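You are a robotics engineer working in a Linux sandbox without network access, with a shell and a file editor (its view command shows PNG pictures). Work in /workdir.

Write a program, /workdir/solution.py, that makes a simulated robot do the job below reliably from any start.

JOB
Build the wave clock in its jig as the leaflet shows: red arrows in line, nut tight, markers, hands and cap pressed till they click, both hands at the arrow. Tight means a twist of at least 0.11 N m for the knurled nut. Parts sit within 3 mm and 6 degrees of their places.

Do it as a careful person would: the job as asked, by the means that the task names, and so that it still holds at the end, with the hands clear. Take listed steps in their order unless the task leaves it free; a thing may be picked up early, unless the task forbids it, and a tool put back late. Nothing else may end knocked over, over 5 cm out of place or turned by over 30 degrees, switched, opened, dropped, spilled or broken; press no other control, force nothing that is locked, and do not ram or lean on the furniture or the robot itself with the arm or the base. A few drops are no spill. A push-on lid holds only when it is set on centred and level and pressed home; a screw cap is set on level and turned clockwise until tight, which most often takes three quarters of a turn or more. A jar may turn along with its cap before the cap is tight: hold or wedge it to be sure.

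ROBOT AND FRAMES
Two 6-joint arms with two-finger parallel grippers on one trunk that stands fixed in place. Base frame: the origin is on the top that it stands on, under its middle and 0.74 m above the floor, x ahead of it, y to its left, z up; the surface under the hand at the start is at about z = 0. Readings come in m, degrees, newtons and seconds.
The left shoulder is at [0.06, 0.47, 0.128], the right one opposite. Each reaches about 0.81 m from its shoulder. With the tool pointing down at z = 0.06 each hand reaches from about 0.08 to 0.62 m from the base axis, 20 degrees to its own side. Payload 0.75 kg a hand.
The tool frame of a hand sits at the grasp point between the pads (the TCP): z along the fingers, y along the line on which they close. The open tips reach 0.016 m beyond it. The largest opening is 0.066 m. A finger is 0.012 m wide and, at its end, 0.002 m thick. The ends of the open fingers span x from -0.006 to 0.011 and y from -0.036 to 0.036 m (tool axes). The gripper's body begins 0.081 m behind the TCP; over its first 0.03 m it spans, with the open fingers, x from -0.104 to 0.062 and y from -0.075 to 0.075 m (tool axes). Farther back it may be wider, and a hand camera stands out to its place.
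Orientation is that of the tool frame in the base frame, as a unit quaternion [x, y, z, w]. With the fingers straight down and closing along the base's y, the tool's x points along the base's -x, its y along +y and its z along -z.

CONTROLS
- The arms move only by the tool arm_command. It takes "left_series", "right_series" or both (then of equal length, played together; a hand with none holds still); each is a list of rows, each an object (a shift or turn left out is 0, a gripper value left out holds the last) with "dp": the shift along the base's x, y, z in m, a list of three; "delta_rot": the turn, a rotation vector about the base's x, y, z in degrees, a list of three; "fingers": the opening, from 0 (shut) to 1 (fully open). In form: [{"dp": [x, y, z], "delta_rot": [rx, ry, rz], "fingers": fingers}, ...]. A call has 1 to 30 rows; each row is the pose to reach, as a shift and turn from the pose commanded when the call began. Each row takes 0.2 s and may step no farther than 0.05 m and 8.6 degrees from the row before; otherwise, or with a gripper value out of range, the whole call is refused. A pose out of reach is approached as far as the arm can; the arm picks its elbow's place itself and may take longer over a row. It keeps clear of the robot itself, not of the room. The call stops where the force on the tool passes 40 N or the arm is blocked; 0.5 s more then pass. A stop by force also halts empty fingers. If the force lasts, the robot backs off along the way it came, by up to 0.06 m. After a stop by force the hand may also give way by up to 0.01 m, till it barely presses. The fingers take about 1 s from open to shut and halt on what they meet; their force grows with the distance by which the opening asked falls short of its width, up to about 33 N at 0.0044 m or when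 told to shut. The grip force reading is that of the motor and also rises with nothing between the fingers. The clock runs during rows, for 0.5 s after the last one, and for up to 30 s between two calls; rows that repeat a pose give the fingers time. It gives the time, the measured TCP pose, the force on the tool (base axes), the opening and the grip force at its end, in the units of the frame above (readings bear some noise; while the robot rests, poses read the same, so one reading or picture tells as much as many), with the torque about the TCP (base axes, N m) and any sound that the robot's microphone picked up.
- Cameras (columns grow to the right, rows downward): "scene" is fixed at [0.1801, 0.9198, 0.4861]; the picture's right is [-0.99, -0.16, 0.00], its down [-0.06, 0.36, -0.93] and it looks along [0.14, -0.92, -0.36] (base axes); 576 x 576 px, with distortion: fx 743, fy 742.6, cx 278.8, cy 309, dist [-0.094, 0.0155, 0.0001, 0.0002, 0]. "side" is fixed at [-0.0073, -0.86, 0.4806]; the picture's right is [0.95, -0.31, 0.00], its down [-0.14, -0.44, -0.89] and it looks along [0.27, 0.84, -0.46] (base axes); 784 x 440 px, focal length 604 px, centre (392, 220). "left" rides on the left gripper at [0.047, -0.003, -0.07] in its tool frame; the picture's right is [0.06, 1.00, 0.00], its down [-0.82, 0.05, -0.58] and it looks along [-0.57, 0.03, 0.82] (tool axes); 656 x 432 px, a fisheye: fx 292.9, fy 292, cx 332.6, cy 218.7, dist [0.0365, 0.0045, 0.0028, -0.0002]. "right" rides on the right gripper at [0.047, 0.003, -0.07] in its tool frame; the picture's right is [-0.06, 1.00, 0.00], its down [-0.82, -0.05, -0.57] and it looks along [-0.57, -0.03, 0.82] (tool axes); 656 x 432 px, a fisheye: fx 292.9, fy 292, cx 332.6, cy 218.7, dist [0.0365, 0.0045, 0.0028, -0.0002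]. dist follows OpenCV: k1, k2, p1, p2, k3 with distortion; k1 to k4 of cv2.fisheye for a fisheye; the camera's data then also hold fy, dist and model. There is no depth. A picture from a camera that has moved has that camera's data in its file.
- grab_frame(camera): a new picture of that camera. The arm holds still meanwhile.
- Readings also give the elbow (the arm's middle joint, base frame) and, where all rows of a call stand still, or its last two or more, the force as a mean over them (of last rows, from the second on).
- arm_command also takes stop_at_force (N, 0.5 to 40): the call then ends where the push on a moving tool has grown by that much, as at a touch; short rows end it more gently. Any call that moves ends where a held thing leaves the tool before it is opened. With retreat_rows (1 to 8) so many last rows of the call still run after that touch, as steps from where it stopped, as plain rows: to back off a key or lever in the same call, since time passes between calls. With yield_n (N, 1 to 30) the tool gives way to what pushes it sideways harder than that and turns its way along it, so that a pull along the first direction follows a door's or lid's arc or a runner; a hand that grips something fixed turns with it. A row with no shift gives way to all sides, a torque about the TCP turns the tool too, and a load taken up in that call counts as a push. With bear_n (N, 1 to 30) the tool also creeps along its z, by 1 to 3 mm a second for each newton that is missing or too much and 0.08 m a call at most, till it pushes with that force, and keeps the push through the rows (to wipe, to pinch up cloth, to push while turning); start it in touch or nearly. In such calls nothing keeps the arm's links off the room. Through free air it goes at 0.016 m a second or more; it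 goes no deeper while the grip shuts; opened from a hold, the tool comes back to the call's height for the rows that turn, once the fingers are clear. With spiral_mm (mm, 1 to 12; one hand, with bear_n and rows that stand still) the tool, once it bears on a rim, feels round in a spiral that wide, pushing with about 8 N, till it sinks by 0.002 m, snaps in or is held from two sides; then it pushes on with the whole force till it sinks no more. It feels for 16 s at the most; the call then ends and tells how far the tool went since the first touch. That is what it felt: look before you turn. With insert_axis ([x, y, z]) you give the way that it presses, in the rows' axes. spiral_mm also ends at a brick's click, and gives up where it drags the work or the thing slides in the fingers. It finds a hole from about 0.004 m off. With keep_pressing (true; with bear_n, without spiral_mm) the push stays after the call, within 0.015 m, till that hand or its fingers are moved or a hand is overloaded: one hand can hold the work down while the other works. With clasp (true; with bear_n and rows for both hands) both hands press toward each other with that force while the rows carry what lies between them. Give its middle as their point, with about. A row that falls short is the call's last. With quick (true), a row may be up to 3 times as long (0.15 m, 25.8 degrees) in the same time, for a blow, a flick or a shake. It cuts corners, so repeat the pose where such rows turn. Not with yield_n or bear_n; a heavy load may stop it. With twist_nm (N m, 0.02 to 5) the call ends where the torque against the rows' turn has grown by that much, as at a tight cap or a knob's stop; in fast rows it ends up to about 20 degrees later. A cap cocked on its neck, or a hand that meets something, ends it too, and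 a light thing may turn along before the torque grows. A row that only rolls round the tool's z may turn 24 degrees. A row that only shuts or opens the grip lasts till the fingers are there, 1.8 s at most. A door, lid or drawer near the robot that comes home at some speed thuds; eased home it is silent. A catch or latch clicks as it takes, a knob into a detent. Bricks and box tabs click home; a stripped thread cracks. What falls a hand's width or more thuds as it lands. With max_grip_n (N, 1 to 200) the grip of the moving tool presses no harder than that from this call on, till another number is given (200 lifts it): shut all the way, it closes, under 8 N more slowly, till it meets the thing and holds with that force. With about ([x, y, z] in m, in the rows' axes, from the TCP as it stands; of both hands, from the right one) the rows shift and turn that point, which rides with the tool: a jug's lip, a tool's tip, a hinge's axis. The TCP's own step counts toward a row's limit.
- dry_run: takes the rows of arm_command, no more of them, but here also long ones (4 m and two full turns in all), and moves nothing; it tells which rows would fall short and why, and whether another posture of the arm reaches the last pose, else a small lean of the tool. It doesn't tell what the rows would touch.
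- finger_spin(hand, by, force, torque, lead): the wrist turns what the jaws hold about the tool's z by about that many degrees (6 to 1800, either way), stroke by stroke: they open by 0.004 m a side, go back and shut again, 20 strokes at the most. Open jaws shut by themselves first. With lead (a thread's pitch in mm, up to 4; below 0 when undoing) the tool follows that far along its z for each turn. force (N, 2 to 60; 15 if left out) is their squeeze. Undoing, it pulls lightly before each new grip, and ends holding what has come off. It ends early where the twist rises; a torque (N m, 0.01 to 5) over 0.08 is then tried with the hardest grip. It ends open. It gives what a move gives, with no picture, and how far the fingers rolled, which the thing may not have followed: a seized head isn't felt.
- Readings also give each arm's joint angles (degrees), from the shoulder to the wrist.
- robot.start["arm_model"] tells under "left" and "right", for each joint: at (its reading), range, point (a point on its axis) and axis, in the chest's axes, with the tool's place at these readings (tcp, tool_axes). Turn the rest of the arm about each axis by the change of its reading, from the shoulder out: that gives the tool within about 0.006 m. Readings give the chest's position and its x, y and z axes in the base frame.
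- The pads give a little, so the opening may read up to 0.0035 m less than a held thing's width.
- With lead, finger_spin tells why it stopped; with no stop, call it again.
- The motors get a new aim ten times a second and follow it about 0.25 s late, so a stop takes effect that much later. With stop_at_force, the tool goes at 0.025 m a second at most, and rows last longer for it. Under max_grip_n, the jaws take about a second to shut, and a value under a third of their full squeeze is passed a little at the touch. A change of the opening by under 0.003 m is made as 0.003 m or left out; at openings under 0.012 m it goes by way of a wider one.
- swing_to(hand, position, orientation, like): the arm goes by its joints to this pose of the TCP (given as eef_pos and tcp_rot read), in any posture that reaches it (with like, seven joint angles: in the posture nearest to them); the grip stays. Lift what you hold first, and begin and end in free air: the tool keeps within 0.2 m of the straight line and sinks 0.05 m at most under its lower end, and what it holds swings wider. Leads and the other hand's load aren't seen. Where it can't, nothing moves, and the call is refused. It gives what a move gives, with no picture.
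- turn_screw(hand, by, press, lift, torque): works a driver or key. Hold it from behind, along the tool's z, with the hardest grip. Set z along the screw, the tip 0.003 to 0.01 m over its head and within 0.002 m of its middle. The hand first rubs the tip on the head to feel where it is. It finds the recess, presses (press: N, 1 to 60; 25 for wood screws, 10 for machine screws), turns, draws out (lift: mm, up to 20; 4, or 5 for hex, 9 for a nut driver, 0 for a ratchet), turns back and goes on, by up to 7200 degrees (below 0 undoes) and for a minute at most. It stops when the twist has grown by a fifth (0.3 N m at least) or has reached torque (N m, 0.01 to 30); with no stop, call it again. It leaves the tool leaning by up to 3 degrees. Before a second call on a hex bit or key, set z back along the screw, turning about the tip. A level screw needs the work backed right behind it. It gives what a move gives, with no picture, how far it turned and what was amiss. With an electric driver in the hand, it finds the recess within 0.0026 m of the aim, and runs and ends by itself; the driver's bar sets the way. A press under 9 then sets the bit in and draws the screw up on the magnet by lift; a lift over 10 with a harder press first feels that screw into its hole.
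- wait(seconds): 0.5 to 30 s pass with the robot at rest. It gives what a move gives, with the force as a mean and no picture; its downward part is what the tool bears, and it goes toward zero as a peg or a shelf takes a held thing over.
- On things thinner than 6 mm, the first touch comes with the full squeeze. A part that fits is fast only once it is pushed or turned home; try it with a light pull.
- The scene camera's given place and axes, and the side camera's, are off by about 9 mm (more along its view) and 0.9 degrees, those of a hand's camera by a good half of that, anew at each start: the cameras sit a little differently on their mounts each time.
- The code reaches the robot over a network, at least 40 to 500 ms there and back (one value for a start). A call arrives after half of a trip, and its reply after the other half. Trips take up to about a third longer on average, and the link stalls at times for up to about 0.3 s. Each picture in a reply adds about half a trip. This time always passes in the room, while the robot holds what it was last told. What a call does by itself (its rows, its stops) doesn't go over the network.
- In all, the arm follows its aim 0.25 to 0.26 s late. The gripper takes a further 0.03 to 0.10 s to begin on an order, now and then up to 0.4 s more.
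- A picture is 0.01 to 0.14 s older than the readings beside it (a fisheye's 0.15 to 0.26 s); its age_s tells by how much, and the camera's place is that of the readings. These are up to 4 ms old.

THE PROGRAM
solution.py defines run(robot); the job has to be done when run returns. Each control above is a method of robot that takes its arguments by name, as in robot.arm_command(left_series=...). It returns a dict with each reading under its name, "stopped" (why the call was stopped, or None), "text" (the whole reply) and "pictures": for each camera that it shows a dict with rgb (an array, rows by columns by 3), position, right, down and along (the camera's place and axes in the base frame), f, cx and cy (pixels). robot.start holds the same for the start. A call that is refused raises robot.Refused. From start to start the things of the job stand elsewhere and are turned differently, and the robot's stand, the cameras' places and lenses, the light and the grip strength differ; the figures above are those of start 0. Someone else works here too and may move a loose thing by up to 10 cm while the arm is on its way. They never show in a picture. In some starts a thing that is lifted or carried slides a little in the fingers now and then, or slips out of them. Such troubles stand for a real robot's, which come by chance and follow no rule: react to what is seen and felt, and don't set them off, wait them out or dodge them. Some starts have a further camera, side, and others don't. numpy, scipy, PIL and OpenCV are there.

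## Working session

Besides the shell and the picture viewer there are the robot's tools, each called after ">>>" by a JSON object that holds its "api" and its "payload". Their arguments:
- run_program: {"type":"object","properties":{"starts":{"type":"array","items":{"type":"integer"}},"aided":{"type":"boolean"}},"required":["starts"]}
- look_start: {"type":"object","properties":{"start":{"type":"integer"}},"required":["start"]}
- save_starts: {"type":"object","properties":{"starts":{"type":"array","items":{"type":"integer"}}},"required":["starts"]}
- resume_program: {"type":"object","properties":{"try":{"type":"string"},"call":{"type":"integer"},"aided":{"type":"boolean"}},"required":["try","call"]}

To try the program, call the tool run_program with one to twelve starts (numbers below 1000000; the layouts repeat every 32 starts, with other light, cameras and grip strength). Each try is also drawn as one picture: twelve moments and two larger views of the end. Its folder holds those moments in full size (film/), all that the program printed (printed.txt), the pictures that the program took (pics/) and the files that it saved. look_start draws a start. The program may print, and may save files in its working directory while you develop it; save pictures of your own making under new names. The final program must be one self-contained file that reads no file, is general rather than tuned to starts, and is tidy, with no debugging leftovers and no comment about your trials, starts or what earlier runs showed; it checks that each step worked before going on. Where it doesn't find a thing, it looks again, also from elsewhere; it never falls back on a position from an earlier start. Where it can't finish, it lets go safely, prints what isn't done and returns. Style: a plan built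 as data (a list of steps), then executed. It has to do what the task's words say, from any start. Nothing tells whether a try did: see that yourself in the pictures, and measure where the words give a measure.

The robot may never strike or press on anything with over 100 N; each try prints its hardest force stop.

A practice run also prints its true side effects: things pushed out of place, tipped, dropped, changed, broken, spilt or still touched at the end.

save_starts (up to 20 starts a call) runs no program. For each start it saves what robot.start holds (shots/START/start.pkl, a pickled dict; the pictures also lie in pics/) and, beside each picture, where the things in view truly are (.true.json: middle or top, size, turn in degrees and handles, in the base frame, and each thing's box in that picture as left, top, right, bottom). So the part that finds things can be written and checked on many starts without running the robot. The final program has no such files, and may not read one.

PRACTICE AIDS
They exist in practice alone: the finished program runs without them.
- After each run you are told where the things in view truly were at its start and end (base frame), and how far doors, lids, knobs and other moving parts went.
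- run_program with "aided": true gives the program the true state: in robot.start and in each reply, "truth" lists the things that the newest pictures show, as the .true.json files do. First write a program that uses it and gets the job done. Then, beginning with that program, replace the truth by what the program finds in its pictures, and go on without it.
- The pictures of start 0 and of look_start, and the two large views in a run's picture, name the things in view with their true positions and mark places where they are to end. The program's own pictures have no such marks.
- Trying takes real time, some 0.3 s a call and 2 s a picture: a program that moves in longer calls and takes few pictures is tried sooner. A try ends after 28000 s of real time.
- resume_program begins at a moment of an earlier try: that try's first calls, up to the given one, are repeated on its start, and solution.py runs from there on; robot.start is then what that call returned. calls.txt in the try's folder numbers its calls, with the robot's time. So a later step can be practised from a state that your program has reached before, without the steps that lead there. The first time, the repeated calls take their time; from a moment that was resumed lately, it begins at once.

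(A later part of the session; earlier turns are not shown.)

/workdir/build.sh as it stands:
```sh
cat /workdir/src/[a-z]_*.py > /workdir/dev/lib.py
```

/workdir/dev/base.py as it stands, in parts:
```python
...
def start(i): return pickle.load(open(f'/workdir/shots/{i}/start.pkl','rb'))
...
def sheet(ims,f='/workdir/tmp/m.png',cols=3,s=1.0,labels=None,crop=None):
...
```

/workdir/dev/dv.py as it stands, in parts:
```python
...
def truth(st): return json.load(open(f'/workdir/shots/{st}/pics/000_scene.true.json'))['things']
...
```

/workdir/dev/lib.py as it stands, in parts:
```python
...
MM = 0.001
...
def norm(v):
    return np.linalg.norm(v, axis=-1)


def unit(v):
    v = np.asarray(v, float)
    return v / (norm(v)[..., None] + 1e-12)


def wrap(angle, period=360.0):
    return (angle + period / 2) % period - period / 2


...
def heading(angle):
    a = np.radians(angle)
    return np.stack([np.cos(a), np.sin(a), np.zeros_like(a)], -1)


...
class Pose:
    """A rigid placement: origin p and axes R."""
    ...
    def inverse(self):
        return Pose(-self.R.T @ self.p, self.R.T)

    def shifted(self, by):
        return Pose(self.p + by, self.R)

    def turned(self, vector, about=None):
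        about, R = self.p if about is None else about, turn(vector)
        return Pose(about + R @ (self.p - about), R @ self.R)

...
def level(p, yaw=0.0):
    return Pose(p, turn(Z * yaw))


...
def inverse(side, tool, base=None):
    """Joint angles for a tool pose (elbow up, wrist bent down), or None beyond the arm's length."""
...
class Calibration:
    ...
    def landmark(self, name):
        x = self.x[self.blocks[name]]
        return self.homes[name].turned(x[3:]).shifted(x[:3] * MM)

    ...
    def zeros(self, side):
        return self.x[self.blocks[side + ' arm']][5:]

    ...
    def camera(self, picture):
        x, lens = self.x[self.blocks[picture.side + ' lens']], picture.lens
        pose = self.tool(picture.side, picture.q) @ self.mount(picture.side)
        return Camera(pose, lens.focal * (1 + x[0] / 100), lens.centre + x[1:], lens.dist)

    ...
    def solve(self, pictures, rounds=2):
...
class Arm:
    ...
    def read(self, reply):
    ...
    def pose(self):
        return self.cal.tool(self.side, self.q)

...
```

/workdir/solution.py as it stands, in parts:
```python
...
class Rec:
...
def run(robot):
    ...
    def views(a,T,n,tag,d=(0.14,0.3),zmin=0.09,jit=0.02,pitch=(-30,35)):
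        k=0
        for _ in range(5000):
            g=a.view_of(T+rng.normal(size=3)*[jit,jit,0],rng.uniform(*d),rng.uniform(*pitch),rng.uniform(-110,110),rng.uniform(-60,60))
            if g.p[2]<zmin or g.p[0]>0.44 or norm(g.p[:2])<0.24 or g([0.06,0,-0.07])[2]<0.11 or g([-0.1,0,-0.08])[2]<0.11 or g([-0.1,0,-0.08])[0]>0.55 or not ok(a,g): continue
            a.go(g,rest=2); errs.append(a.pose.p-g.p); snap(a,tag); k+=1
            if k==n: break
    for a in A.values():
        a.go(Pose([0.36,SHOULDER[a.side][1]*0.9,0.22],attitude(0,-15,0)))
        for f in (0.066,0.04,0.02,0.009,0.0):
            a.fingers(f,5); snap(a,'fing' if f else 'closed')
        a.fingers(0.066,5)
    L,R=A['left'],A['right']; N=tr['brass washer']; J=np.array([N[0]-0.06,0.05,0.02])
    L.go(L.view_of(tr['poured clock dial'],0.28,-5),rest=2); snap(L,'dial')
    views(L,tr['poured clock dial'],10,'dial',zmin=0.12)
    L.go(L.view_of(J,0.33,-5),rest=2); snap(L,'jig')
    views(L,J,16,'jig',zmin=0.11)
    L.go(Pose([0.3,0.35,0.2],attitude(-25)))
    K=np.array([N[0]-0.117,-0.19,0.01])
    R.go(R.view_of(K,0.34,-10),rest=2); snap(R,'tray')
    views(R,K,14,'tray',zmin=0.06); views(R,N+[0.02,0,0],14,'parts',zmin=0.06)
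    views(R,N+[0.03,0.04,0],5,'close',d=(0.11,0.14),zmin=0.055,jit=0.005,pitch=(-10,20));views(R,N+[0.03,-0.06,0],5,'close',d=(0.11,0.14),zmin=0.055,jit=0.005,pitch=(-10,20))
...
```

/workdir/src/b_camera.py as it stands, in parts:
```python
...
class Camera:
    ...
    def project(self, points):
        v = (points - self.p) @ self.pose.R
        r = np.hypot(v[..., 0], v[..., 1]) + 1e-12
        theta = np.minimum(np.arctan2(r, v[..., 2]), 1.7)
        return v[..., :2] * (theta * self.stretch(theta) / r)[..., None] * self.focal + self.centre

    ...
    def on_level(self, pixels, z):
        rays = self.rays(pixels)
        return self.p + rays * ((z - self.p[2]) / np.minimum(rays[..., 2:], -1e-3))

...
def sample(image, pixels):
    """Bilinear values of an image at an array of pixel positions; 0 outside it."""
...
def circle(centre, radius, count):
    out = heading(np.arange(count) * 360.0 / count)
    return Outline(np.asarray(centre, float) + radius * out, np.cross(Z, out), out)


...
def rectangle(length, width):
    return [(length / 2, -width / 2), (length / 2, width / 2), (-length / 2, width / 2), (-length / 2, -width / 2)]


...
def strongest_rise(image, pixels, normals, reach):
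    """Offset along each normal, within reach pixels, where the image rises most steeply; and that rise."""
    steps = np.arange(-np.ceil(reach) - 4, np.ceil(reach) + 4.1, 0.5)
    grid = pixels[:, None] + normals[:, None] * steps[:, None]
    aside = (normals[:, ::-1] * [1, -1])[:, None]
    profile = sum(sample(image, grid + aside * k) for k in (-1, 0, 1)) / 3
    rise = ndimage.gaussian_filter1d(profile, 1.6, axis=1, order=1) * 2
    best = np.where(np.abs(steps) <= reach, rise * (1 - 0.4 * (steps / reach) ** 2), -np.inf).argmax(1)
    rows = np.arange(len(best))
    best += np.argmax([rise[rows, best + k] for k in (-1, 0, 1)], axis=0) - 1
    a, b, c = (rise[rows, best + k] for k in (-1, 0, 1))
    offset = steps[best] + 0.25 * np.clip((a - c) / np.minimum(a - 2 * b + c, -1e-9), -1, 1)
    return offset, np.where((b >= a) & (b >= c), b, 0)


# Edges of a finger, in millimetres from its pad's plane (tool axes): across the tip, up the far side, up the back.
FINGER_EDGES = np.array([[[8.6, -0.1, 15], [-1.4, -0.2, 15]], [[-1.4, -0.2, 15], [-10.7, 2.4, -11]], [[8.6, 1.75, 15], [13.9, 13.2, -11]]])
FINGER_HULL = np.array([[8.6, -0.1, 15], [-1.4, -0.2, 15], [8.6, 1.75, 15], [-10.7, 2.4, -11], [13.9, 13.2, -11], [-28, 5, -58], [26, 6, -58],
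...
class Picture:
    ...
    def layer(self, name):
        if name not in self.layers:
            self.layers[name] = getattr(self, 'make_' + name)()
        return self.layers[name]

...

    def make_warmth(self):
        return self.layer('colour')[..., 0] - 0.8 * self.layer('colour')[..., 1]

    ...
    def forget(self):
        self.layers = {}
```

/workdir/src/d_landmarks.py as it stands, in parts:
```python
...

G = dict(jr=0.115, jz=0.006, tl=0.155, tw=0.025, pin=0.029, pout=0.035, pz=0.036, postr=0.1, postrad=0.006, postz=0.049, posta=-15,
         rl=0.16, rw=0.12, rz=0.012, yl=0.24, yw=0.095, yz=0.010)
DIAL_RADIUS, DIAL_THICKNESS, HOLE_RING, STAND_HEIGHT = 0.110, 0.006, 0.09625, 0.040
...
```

```bash
cd /workdir/src; python3 - <<'EOF'
s=open('d_landmarks.py').read()
s=s.replace("jr=0.115, jz=0.006, tl=0.155, tw=0.025, pin=0.029, pout=0.035, pz=0.036","jr=0.1147, jz=0.006, tl=0.1497, tw=0.0247, pin=0.0283, pout=0.0353, pz=0.0355")
s=s.replace("rl=0.16, rw=0.12, rz=0.012, yl=0.24, yw=0.095, yz=0.010","rl=0.1596, rw=0.1196, rz=0.012, yl=0.2494, yw=0.0994, yz=0.008")
open('d_landmarks.py','w').write(s)
s=open('b_camera.py').read()
s=s.replace("FINGER_EDGES = np.array([[[8.6, -0.1, 15], [-1.4, -0.2, 15]], [[-1.4, -0.2, 15], [-10.7, 2.4, -11]], [[8.6, 1.75, 15], [13.9, 13.2, -11]]])",
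"FINGER_EDGES = np.array([[[8.6, 0, 15.6], [-1.4, -0.1, 15.6]], [[-1.35, -0.15, 15.6], [-10.8, 2.5, -10.4]], [[8.5, 1.95, 15.6], [13.8, 13.15, -10.4]]])")
open('b_camera.py','w').write(s)
EOF
sh ../build.sh; cd ../dev; python3 t2.py | grep -v '^\(left\|right\|disc\|dial\|rack\|tray\).*+- '
cat > g3.py <<'EOF'
from dv import *
C=pickle.load(open('../tmp/c8.pkl','rb'))
def ortho(cal,p,pose,x0,x1,y0,y1,z,res,step=0.01,gam=0.6):
    xs=np.arange(x0,x1,res); ys=np.arange(y1,y0,-res); g=np.stack(np.meshgrid(xs,ys,[z]),-1)[:,:,0]
    uv=cal.camera(p).project(pose(g)).astype(np.float32); im=cv2.remap(p.rgb,uv,None,cv2.INTER_CUBIC); im=((im/255.)**gam*255).astype(np.uint8)
    for k in range(-30,31):
        c=int(round((k*step-x0)/res)); r=int(round((y1-k*step)/res)); col=(0,255,255) if k%5 else (255,0,255)
        if 0<=c<im.shape[1]: im[::5,c]=col
        if 0<=r<im.shape[0]: im[r,::5]=col
    return im
if __name__=='__main__':
    cal,P=C[0]; T=cal.landmark('tray'); V=[p for p in P if p.tag in('close','parts')]
    def best(pt,n): return sorted(V,key=lambda p:-(unit(cal.camera(p).p-T(pt))[2]-3*norm(cal.camera(p).p-T(pt))-5*(sample(p.layer('clear'),cal.camera(p).project(T(np.array([pt])+[[0,0,0],[.02,0,0],[-.02,0,0]])))<.5).any()))[:n]
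    sheet([ortho(cal,p,T,-0.125,0.0,-0.05,0.05,0.016,0.0002) for p in best([-0.06,0.01,0.016],2)]+[ortho(cal,p,T,-0.01,0.115,-0.05,0.05,0.016,0.0002) for p in best([0.05,0.01,0.016],2)],cols=2)
EOF
python3 g3.py
```

```text
jig [354.2  51.1  -0. ] 0.17 +- [4.72 5.15 0.01 0.01 0.01 0.45]
   ('dial', 'hole') 1939 med 0.12 mad 0.26;   ('dial', 'rim') 1118 med -0.11 mad 0.21;   ('fingers', 'dark') 483 med -0.04 mad 0.12;   ('jig', 'board') 3214 med 0.10 mad 0.20;   ('jig', 'crease') 341 med 0.13 mad 0.25;   ('jig', 'wall') 1534 med -0.03 mad 0.28;   ('rack', 'board') 2151 med -0.02 mad 0.14;   ('rack', 'crease') 736 med 0.11 mad 0.16;   ('tray', 'board') 2859 med -0.04 mad 0.20;   ('tray', 'crease') 716 med 0.06 mad 0.16;
jig [308.7  97.1  -0. ] -0.25 +- [4.76 5.02 0.01 0.01 0.01 0.45]
   ('dial', 'hole') 1703 med 0.18 mad 0.26;   ('dial', 'rim') 963 med -0.18 mad 0.22;   ('fingers', 'dark') 491 med -0.05 mad 0.15;   ('jig', 'board') 2995 med 0.09 mad 0.20;   ('jig', 'crease') 313 med 0.13 mad 0.19;   ('jig', 'wall') 1468 med -0.09 mad 0.29;   ('rack', 'board') 2313 med -0.05 mad 0.17;   ('rack', 'crease') 913 med 0.12 mad 0.21;   ('tray', 'board') 3006 med -0.02 mad 0.24;   ('tray', 'crease') 685 med 0.03 mad 0.16;
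jig jr -0.14+-0.02; jig tl -0.16+-0.04; jig tw -0.17+-0.03; jig pin -0.18+-0.03; jig pout 0.09+-0.03; rack rl -0.00+-0.02; rack rw 0.00+-0.02; tray tl -0.07+-0.03; tray tw -0.02+-0.02; z jig -0.26+-0.05; z wall -0.13+-0.06; z rack 0.03+-0.06; z tray -0.20+-0.07; b hole -0.15+-0.01; b rim 0.17+-0.01; b board -0.15+-0.02; b crease 0.08+-0.02; b wall -0.14+-0.04; b dark 0.32+-0.06; f0 -0.01+-0.11; f1 0.01+-0.12; f2 0.02+-0.19; f3 0.06+-0.04; f4 -0.01+-0.06; f5 -0.10+-0.05; f6 -0.04+-0.11; f7 0.04+-0.08; 
left arm [ 0.77 -1.33 -0.02  0.08 -0.68  0.04  0.61  0.06 -0.71 -0.71  0.78]
left mount [-4.8  -0.02 -0.11  0.08 -0.07  0.1 ]
left lens [-0.1  -0.05  0.21]
right arm [-1.91  0.92  0.31 -0.08 -0.39  0.45  0.16  0.45 -1.03 -2.87  1.26]
right mount [1.54 1.5  1.19 0.05 0.35 0.76]
right lens [-0.02 -0.36  0.58]
left arm [ 0.74  0.09 -0.62 -0.11  0.02 -0.33 -0.11 -0.11  1.82 -2.6  -0.45]
left mount [-0.72  2.39 -2.45  0.3  -0.23 -0.01]
left lens [ 0.03 -0.23  0.62]
right arm [-1.05 -1.43 -0.26  0.04 -0.5  -0.29  0.7  -0.37 -0.06 -1.66 -4.8 ]
right mount [ 6.14  1.42 -4.52  0.21 -0.29  0.2 ]
right lens [ 0.05 -0.65  0.53]
```

View /workdir/tmp/m.png

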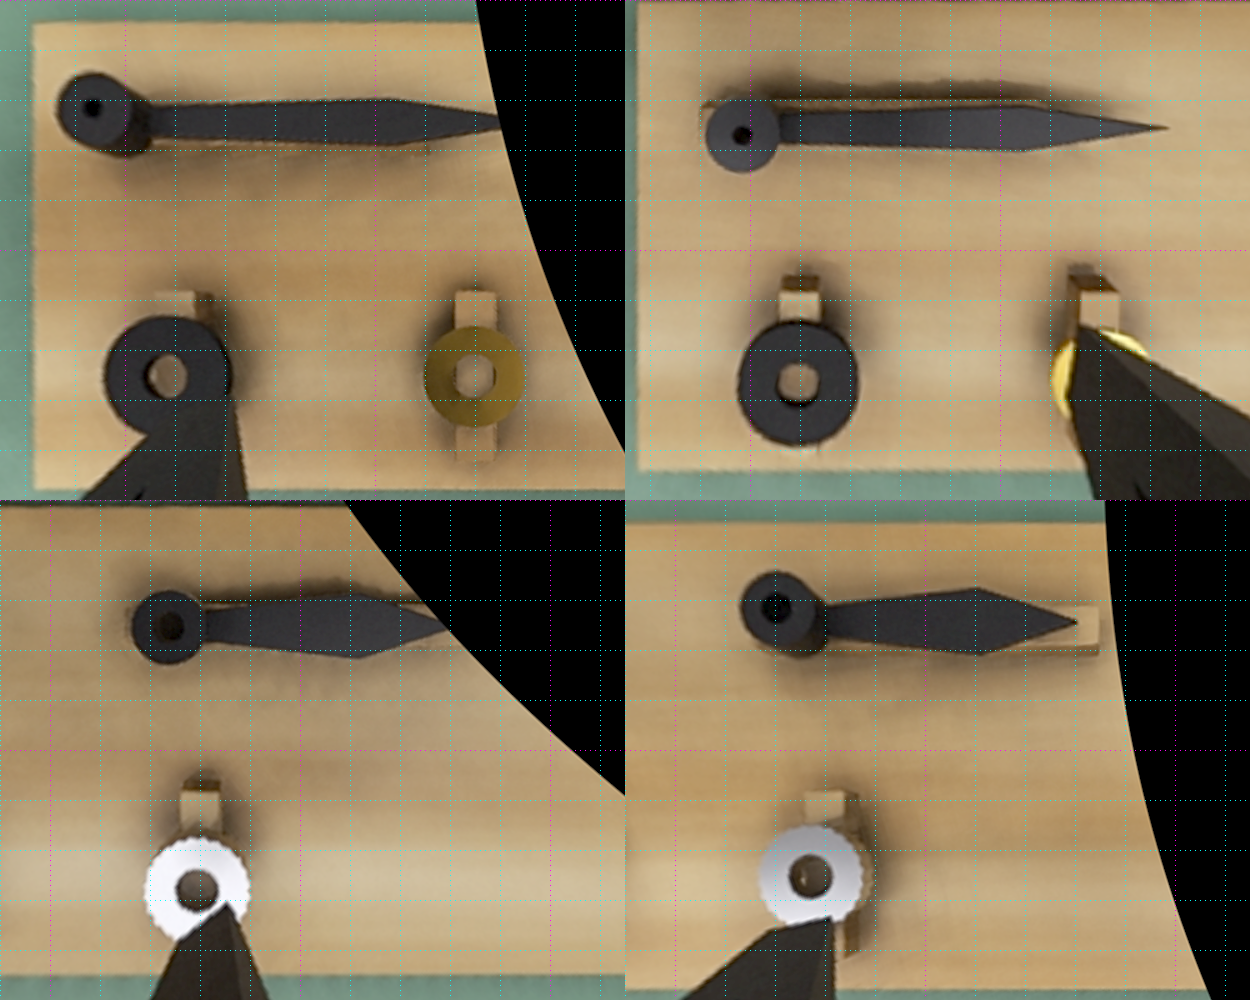

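```bash
cd /workdir/dev; cat > g4.py <<'EOF'
from g3 import *
def to_mine(cal,T):
    tr={t['name']:np.array(t['centre']) for t in T}; tray=cal.landmark('tray')
    a=np.array([tr[k][:2] for k in('poured clock dial','rubber washer','brass washer','knurled nut')]); b=np.array([cal.landmark('dial').p[:2]]+[tray([x,-.025,0])[:2] for x in(-.09,-.03,.03)])
    A,B=a-a.mean(0),b-b.mean(0); yaw=np.degrees(np.arctan2(np.cross(A,B).sum(),(A*B).sum())); P=level([0,0,0],yaw); P.p[:2]=b.mean(0)-P(np.r_[a.mean(0),0])[:2]; return P
def side(cal,p,c,w,h,res,step=0.005):
    d=cal.camera(p).p-c; n=unit(d*[1,1,0]); pose=Pose(c*[1,1,0],np.c_[np.cross(Z,n),Z,n])
    im=ortho(cal,p,pose,-w,w,h[0],h[1],0,res,step); cv2.putText(im,'el%d d%d'%(np.degrees(np.arcsin(unit(d)[2])),norm(d)*1000),(2,12),0,0.4,(255,255,0)); return im
def pick(cal,P,c,n,maxel=40):
    ok=[p for p in P if sample(p.layer('clear'),cal.camera(p).project(c+np.array([[0,0,0],[0,0,.02],[0,0,-.01]]))).min()>.5 and unit(cal.camera(p).p-c)[2]<np.sin(np.radians(maxel))]
    return sorted(ok,key=lambda p:norm(cal.camera(p).p-c))[:n]
if __name__=='__main__':
    ims=[]
    for (cal,P),st in zip(C,(7,12)):
        T=truth(st); F=to_mine(cal,T); P=[p for p in P if p.tag not in('fing','closed')]; print(F.p,F.yaw)
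        m=F(T[0]['centre']); yaw=T[0]['yaw']+F.yaw
        top=sorted([p for p in P if p.tag=='mov'],key=lambda p:-unit(cal.camera(p).p-m)[2])[0]
        ims.append(ortho(cal,top,level(m*[1,1,0],yaw),-.04,.04,-.045,.045,0.016,0.0002))
        for sg in (1,):
          for p in pick(cal,P,level(m,yaw)([0,-0.011,0]),2,45): ims.append(side(cal,p,level(m,yaw)([0,-0.011,0]),0.03,(0,0.0675),0.00015))
    sheet(ims,cols=3)
EOF
python3 g4.py 2>/dev/null
```

```text
[ 0.004 -0.001  0.   ] 0.23086293860112564
[ 0.008 -0.002  0.   ] -0.14273333793794377
```

View /workdir/tmp/m.png

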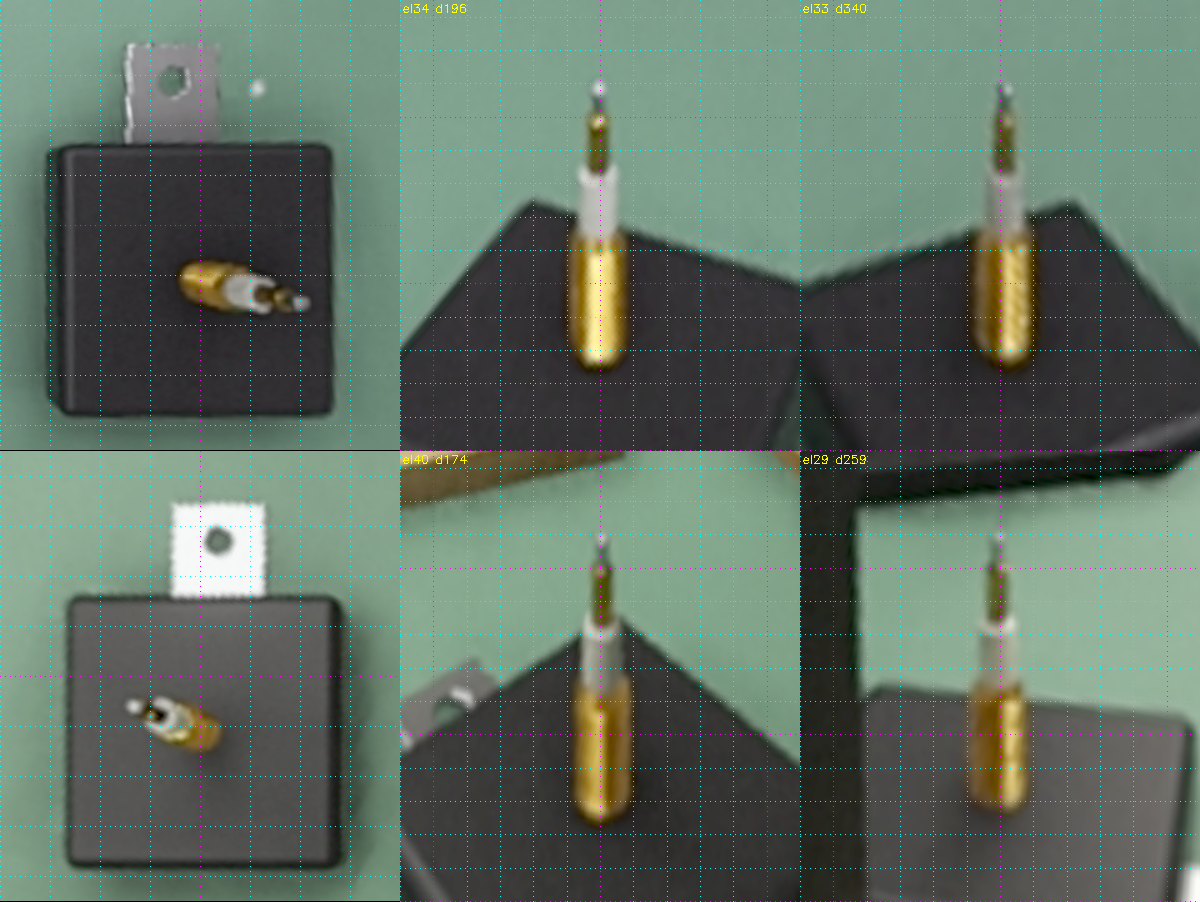

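```bash
cd /workdir/dev; cat > g5.py <<'EOF'
from g4 import *
ims=[]
for (cal,P),st in zip(C,(7,12)):
    T=truth(st); F=to_mine(cal,T); P=[p for p in P if p.tag not in('fing','closed')]; tray=cal.landmark('tray')
    for x,y in((-.1,.025),(.025,.025),(.03,-.025)):
        c=tray([x,y,0.02]); ims+=[side(cal,p,c,0.015,(0.005,0.035),0.00015) for p in pick(cal,P,c,1,36)]
    for kind in('large','small'):
        cand=[(norm(cal.camera(p).p-F(t['centre'])),i,p,F(t['centre'])) for i,t in enumerate(T) if kind in t['name'] and t['centre'][2]<0.01 for p in pick(cal,P,F(t['centre']),1,28)]
        _,_,p,c=min(cand); ims.append(side(cal,p,c,0.015,(-.005,0.025),0.00015))
    # cap
    pts=[]
    for p in P:
        h=p.layer('hue'); m=(h[...,0]>1.8)&(p.layer('clear')>0); n,lab,stt,cen=cv2.connectedComponentsWithStats(m.astype(np.uint8)); p.forget()
        for k in range(1,n):
            w=cal.camera(p).on_level(cen[k][None],0.004)[0]
            if stt[k,4]>15 and w[1]<-0.15 and w[0]<0.54: pts.append(w)
    c=np.median(pts,0); print('cap',c); ims+=[side(cal,p,c,0.015,(-.005,0.025),0.00015) for p in pick(cal,P,c,1,33)]
sheet(ims,cols=6)
EOF
python3 g5.py 2>/dev/null
```

```text
cap nan
cap [ 0.385 -0.311  0.004]
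```

View /workdir/tmp/m.png

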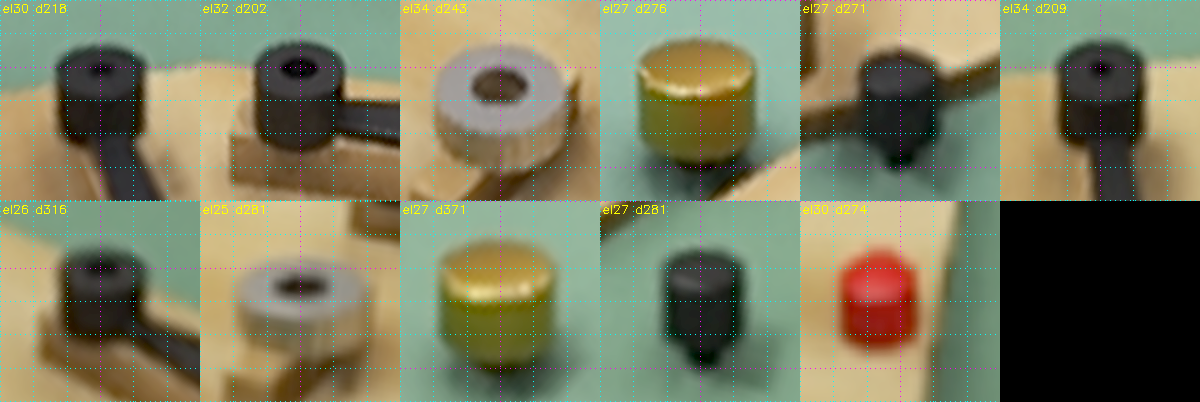

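```bash
cd /workdir/src; python3 - <<'EOF'
s=open('b_camera.py').read()
s=s.replace('''    """Offset along each normal, within reach pixels, where the image rises most steeply; and that rise."""''','''    """Offset along each normal, within reach pixels, where the image rises (a colour image: changes) most; and by how much."""''')
s=s.replace("""order=1) * 2
""","""order=1) * 2
    rise = norm(rise) if image.ndim == 3 else rise
""")
s=s.replace('''    def make_warmth(self):''','''    def make_tint(self):
        """Colours in which a change of hue counts for more than a change of brightness."""
        root = np.sqrt(self.layer('colour') + 0.002)
        return root - 0.7 * root.mean(2, keepdims=True)

    def make_warmth(self):''')
open('b_camera.py','w').write(s)
EOF
cat > f_parts.py <<'EOF'


# ---------------------------------------------------------------- the parts' shapes

def prism(corners, low, high):
    return np.array([[x, y, z] for z in (low, high) for x, y in corners], float) * MM


def drum(diameter, low, high):
    return prism(heading(np.arange(0, 360, 12.0))[:, :2] * diameter / 2, low, high)


@dataclass
class Kind:
    """A sort of part. Its frame has the origin in the middle of the face it rests on when fitted, and z up its axis."""
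    name: str
    tone: str
    width: float
    height: float
    solids: list
    peg: float = 0.0


def round_part(name, tone, width, height, *more, peg=0.0):
    return Kind(name, tone, width * MM, height * MM, [drum(width, 0, height), *more], peg * MM)


def blade(length, widest, half_width):
    return prism([(0, -2.8), (widest, -half_width), (length, 0), (widest, half_width), (0, 2.8)], 0.5, 1.5)


BODY = [(x + 2.5 * np.cos(a), y + 2.5 * np.sin(a)) for k, (x, y) in enumerate(rectangle(51, 51)) for a in np.radians(90 * k - 90 + np.arange(0, 91, 30))]
MOVEMENT = Kind('clock movement', 'black', 0.056, 0.016, [prism(BODY, 0.5, 15.5), prism([(28, -9), (50, -9), (50, 9), (28, 9)], 1, 2),
                                                          drum(8, 16, 32), drum(5, 32, 41.5), drum(3, 41.5, 49.5), drum(1.6, 49.5, 54.5)])
RUBBER = round_part('rubber washer', 'black', 24, 3)
BRASS = round_part('brass washer', 'gold', 20, 2)
NUT = round_part('knurled nut', 'steel', 19.5, 6)
LARGE = round_part('large marker', 'gold', 18, 10, drum(8, -5, 0), peg=5)
SMALL = round_part('small marker', 'black', 13, 10, drum(6, -5, 0), peg=5)
HOUR = round_part('hour hand', 'black', 14, 8, blade(55, 35, 7))
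MINUTE = round_part('minute hand', 'black', 14, 8, blade(85, 55, 4.6))
CAP = round_part('red cap', 'red', 12, 8)


def silhouette(solids, pose, camera, spacing=2.0):
    """Points (in the part's frame) along the outline of its convex solids, their pixels, outward normals and solids."""
    hulls, found = [], []
    for number, solid in enumerate(solids):
        pixels = camera.project(pose(solid))
        order = cv2.convexHull(pixels.astype(np.float32), returnPoints=False)[:, 0]
        ring = np.r_[order, order[0]]
        sides = np.diff(pixels[ring], axis=0)
        normals = unit(sides[:, ::-1] * [1, -1])
        normals *= np.sign((normals * (pixels[order] - pixels.mean(0))).sum())
        hulls.append((normals, (normals * pixels[order]).sum(1)))
        way = np.r_[0, np.cumsum(norm(sides))]
        at = (np.arange(int(np.clip(way[-1] / spacing, 8, 160))) + 0.5)
        at *= way[-1] / len(at)
        points = np.column_stack([np.interp(at, way, solid[ring, k]) for k in range(3)])
        found.append((points, normals[np.searchsorted(way, at) - 1], np.full(len(at), number)))
    points, normals, owner = map(np.concatenate, zip(*found))
    pixels, keep = camera.project(pose(points)), np.ones(len(points), bool)
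    for number, (outward, limit) in enumerate(hulls):
        keep &= (owner == number) | (((pixels + 1.5 * normals) @ outward.T - limit).max(1) > 0.5)
    return points[keep], pixels[keep], normals[keep], owner[keep]


@dataclass
class Fit:
    """A part's pose as pictures show it: its uncertainty (mm, degrees), and how much of the visible outline agrees."""
    pose: Pose
    sigma: np.ndarray
    support: float
    count: int


def part_edges(kind, pose, picture, camera, reach):
    points, pixels, normals, owner = silhouette(kind.solids, pose, camera)
    shown = sample(picture.layer('clear'), pixels + 2 * normals) > 0.99
    points, pixels, normals, owner = points[shown], pixels[shown], normals[shown], owner[shown]
    dark = (kind.tone == 'black') & ((kind is not MOVEMENT) | (owner == 0))
    offset, good = np.zeros(len(points)), np.zeros(len(points), bool)
    if dark.any():
        offset[dark], rise = strongest_rise(picture.layer('shade' if reach > 2.5 else 'light'), pixels[dark], normals[dark], reach)
        good[dark] = rise > (0.012 if reach > 2.5 else 0.003)
    if not dark.all():
        offset[~dark], rise = strongest_rise(picture.layer('tint'), pixels[~dark], normals[~dark], reach)
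        good[~dark] = rise > 0.008
    return points[good], (pixels + normals * offset[:, None])[good], normals[good], len(points)


def fit_part(kind, start, sigma, views, reach=0.004):
    """Fits a part's outline to (picture, camera) views. sigma: how far (mm, degrees) it may be from the start pose."""
    x, sigma = np.zeros(6), np.asarray(sigma, float)
    for narrowing in (1, 0.7, 0.45, 0.25, 0, 0):
        pose, edges = start.turned(x[3:]).shifted(x[:3] * MM), []
        for picture, camera in views:
            pixels = max(1.8, min(25, narrowing * reach * camera.focal[0] / norm(camera.p - pose.p)))
            edges.append((camera, max(0.5, pixels / 3), *part_edges(kind, pose, picture, camera, pixels)))
        for _ in range(3):
            pose, A, b, agree = start.turned(x[3:]).shifted(x[:3] * MM), np.diag(sigma ** -2.0), -x / sigma ** 2, 0
            for camera, scatter, points, pixels, normals, _ in edges:
                world = pose(points)
                slope = camera.slope(world, normals)
                J = np.c_[slope * MM, np.radians(np.cross(world - pose.p, slope))]
                miss = ((camera.project(world) - pixels) * normals).sum(1)
                weight = 0.3 / (scatter ** 2 + miss ** 2)
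                A, b, agree = A + J.T @ (J * weight[:, None]), b - J.T @ (weight * miss), agree + (np.abs(miss) < 0.9).sum()
            x = x + np.linalg.solve(A, b)
    shown = sum(edge[-1] for edge in edges)
    return Fit(start.turned(x[3:]).shifted(x[:3] * MM), np.sqrt(np.diag(np.linalg.inv(A))), agree / max(shown, 1), int(agree))
EOF
python3 - <<'EOF'
s=open('/workdir/src/b_camera.py').read()
s=s.replace('''    def make_tint(self):''','''    def make_shade(self):
        return np.sqrt(self.layer('light'))

    def make_tint(self):''')
open('/workdir/src/b_camera.py','w').write(s)
EOF
sh ../build.sh; cd ../dev; cat >> dv.py <<'EOF'
def crop(p,cam,kind,pose,r=40,s=4,gam=0.7):
    c=cam.project(pose([[0,0,kind.height/2]]))[0].round().astype(int); im=cv2.getRectSubPix(p.rgb,(2*r+1,2*r+1),(float(c[0]),float(c[1])))
    im=cv2.resize(((im/255.)**gam*255).astype(np.uint8),None,fx=s,fy=s,interpolation=cv2.INTER_CUBIC)
    for u in silhouette(kind.solids,pose,cam)[1]: cv2.circle(im,tuple(((u-c+r+.5)*s-.5).round().astype(int).tolist()),1 if s>2 else 0,(255,0,255),-1)
    return im
EOF
cat > g6.py <<'EOF'
from g4 import *
import copy
def dims(kind,pose,V):
    # radial and top/bottom offsets of the first solid, free x,y
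    Js=[];rs=[]
    for p,c in V:
        pts,px,n,_=part_edges(kind,pose,p,c,1.8); w=pose(pts); sl=c.slope(w,n)@pose.R*MM; rr=np.hypot(pts[:,0],pts[:,1]); m=abs(rr-kind.width/2)<3e-4; pg=pts[:,2]<-1e-4
        rad=(sl*unit(pts*[1,1,0])).sum(1)
        Js.append(np.c_[sl[:,:2],rad*m,sl[:,2]*m*(pts[:,2]>kind.height*.9),sl[:,2]*m*(pts[:,2]<kind.height*.1),rad*pg][m|pg]); rs.append(((c.project(w)-px)*n).sum(1)[m|pg])
    J=np.vstack(Js); r=np.concatenate(rs); x=np.zeros(6)
    for _ in range(10): w=1/(.25+(r+J@x)**2); x=np.linalg.solve(J.T@(J*w[:,None])+np.eye(6),-J.T@(w*r))
    return x[2:].round(2)
ims=[]
for (cal,P),st in zip(C,(7,12)):
    T=truth(st); F=to_mine(cal,T); P=[p for p in P if p.tag not in('fing','closed')]; tray=cal.landmark('tray')
    L=[(k,tray@level([x,y,.016])) for k,x,y in((RUBBER,-.09,-.025),(BRASS,-.03,-.025),(NUT,.03,-.025),(HOUR,.025,.025),(MINUTE,-.1,.025))]
    L+=[(LARGE if 'large' in t['name'] else SMALL,level(F(t['centre'])*[1,1,0]+Z*(.012 if t['centre'][2]>.01 else .005))) for t in T[5:12]]
    L+=[(MOVEMENT,F@level(np.array(T[0]['centre'])*[1,1,0],T[0]['yaw']+90)@level([-.011,0,0]))]
    if st==12: L+=[(CAP,level([0.385,-0.311,0.008]))]
    for kind,pose in L:
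        V=[(p,cal.camera(p)) for p in pick(cal,P,pose.p,12,90)]
        if not V: continue
        f=fit_part(kind,pose,[3,3,.01,.01,.01,3],V)
        one=np.array([fit_part(kind,f.pose.shifted([.002,-.001,0]),[3,3,.01,.01,.01,3],[v]).pose.p-f.pose.p for v in V[:6]])[:,:2]*1000
        print(kind.name,(pose.inverse()(f.pose.p)*1000).round(2),round(wrap(f.pose.yaw-pose.yaw),1),'sup %.2f'%f.support,'single',norm(one).round(2),'dR,top,bot,peg',dims(kind,f.pose,V) if kind is not MOVEMENT else '')
        if st==12: ims.append(crop(*V[0],kind,f.pose,*( (74,1.35) if kind in(MOVEMENT,HOUR,MINUTE) else (33,3))))
        for p,_ in V: p.forget()
sheet(ims,cols=7)
EOF
python3 g6.py 2>&1 | grep -v -i warn
```

```text
rubber washer [-0.22 -0.04  0.  ] 0.3 sup 0.83 single [0.18 0.09 0.24 0.36 0.36 0.19] dR,top,bot,peg [0.15 0.53 0.42 0.  ]
brass washer [-0.09 -0.03  0.  ] -0.4 sup 0.88 single [0.06 0.11 0.06 0.26 0.92 0.08] dR,top,bot,peg [0.03 0.14 0.95 0.  ]
knurled nut [-0.17  0.14  0.  ] 0.9 sup 0.80 single [2.32 0.17 2.13 0.12 0.05 0.37] dR,top,bot,peg [0.01 0.26 0.57 0.  ]
hour hand [0.07 0.38 0.01] 0.3 sup 0.68 single [0.67 0.21 0.12 0.58 0.23 0.39] dR,top,bot,peg [0.06 0.71 0.52 0.  ]
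minute hand [-0.29  0.27  0.01] 0.1 sup 0.74 single [0.67 0.28 0.02 0.37 0.26 0.74] dR,top,bot,peg [0.11 0.62 0.31 0.  ]
large marker [ 0.25  0.54 -0.  ] 0.0 sup 0.81 single [0.3  0.43 0.12 0.38 0.13 1.61] dR,top,bot,peg [-0.41 -0.78 -0.1  -0.41]
large marker [ 0.22 -0.17 -0.  ] -6.4 sup 0.61 single [0.75 3.46 0.77 0.65 0.54 0.89] dR,top,bot,peg [-0.53 -0.4  -0.98 -0.37]
large marker [-0.4   0.22 -0.  ] 7.4 sup 0.76 single [0.5  0.46 0.49 0.56 0.25 0.25] dR,top,bot,peg [-0.45 -0.05 -0.    0.06]
large marker [-0.3  -0.35 -0.  ] 2.0 sup 0.70 single [0.07 0.78 0.24 0.34 0.5  0.2 ] dR,top,bot,peg [-0.62  0.05 -0.34  0.19]
small marker [ 0.04  0.09 -0.  ] -0.4 sup 0.93 single [0.67 0.06 0.2  0.16 0.19 0.23] dR,top,bot,peg [ 0.07 -0.57  0.38 -0.13]
small marker [-0. -0. -0.] -0.2 sup 0.93 single [0.14 0.15 0.34 0.09 0.77 0.19] dR,top,bot,peg [ 0.05 -0.52  0.33 -0.43]
small marker [-0.04  0.01 -0.  ] -1.3 sup 0.94 single [0.03 0.13 0.5  0.41 0.16 0.15] dR,top,bot,peg [ 0.04 -0.55  0.36  0.15]
clock movement [-0.13  0.18 -0.  ] -0.2 sup 0.67 single [0.2  0.24 0.1  0.49 0.65 0.11] dR,top,bot,peg 
rubber washer [-0.28 -0.09  0.  ] 0.5 sup 0.84 single [0.25 0.03 0.35 0.23 0.14 0.05] dR,top,bot,peg [ 0.14  0.39 -0.04  0.  ]
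brass washer [-0.14 -0.1   0.  ] 0.0 sup 0.81 single [0.24 0.09 0.2  0.07 0.14 0.65] dR,top,bot,peg [-0.01  0.27  1.33  0.  ]
knurled nut [-0.14 -0.13  0.  ] 0.3 sup 0.77 single [0.21 0.16 0.28 0.37 0.31 0.13] dR,top,bot,peg [0.03 0.17 0.36 0.  ]
hour hand [0.22 0.2  0.  ] 0.1 sup 0.69 single [0.46 0.2  0.42 0.09 0.37 0.15] dR,top,bot,peg [0.05 0.63 0.28 0.  ]
minute hand [-0.49  0.23  0.01] 0.0 sup 0.83 single [0.41 0.4  0.16 0.2  0.26 0.4 ] dR,top,bot,peg [0.13 0.35 0.09 0.  ]
large marker [ 0.28 -0.34 -0.  ] 7.5 sup 0.79 single [0.37 0.98 0.59 0.12 1.62 0.55] dR,top,bot,peg [-0.6  -0.07 -0.25 -0.22]
large marker [ 0.23 -0.43 -0.  ] 6.9 sup 0.70 single [0.2  0.17 0.21 0.38 0.65 0.64] dR,top,bot,peg [-0.48 -0.25 -0.15 -1.1 ]
large marker [-0.1  -0.42 -0.  ] -0.0 sup 0.74 single [0.44 1.04 0.41 1.26 0.56 0.31] dR,top,bot,peg [-0.52 -0.5   0.09 -0.42]
large marker [ 0.01 -0.43 -0.  ] -5.8 sup 0.66 single [0.32 1.26 0.87 4.48 0.94 0.14] dR,top,bot,peg [-0.32 -0.63 -0.43 -0.66]
small marker [ 0.52 -0.14 -0.  ] -0.1 sup 0.91 single [0.26 0.35 0.34 0.21 0.22 0.56] dR,top,bot,peg [ 0.11 -0.55  0.2   0.69]
small marker [ 0.08 -0.41 -0.  ] -0.1 sup 0.94 single [0.03 0.23 0.17 0.21 0.17 0.37] dR,top,bot,peg [ 0.06 -0.34  0.46 -0.37]
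small marker [ 0.03 -0.43 -0.  ] 0.2 sup 0.91 single [0.05 0.24 0.29 0.68 0.18 0.68] dR,top,bot,peg [ 0.03 -0.46  0.32 -0.03]
clock movement [-0.46 -0.21 -0.  ] 0.1 sup 0.61 single [0.93 0.14 0.19 0.72 0.43 0.78] dR,top,bot,peg 
red cap [-5.06  2.27  0.  ] -0.0 sup 0.57 single [1.17 1.49 1.   1.   0.9  1.25] dR,top,bot,peg [-0.06  0.45  0.62  0.  ]
```

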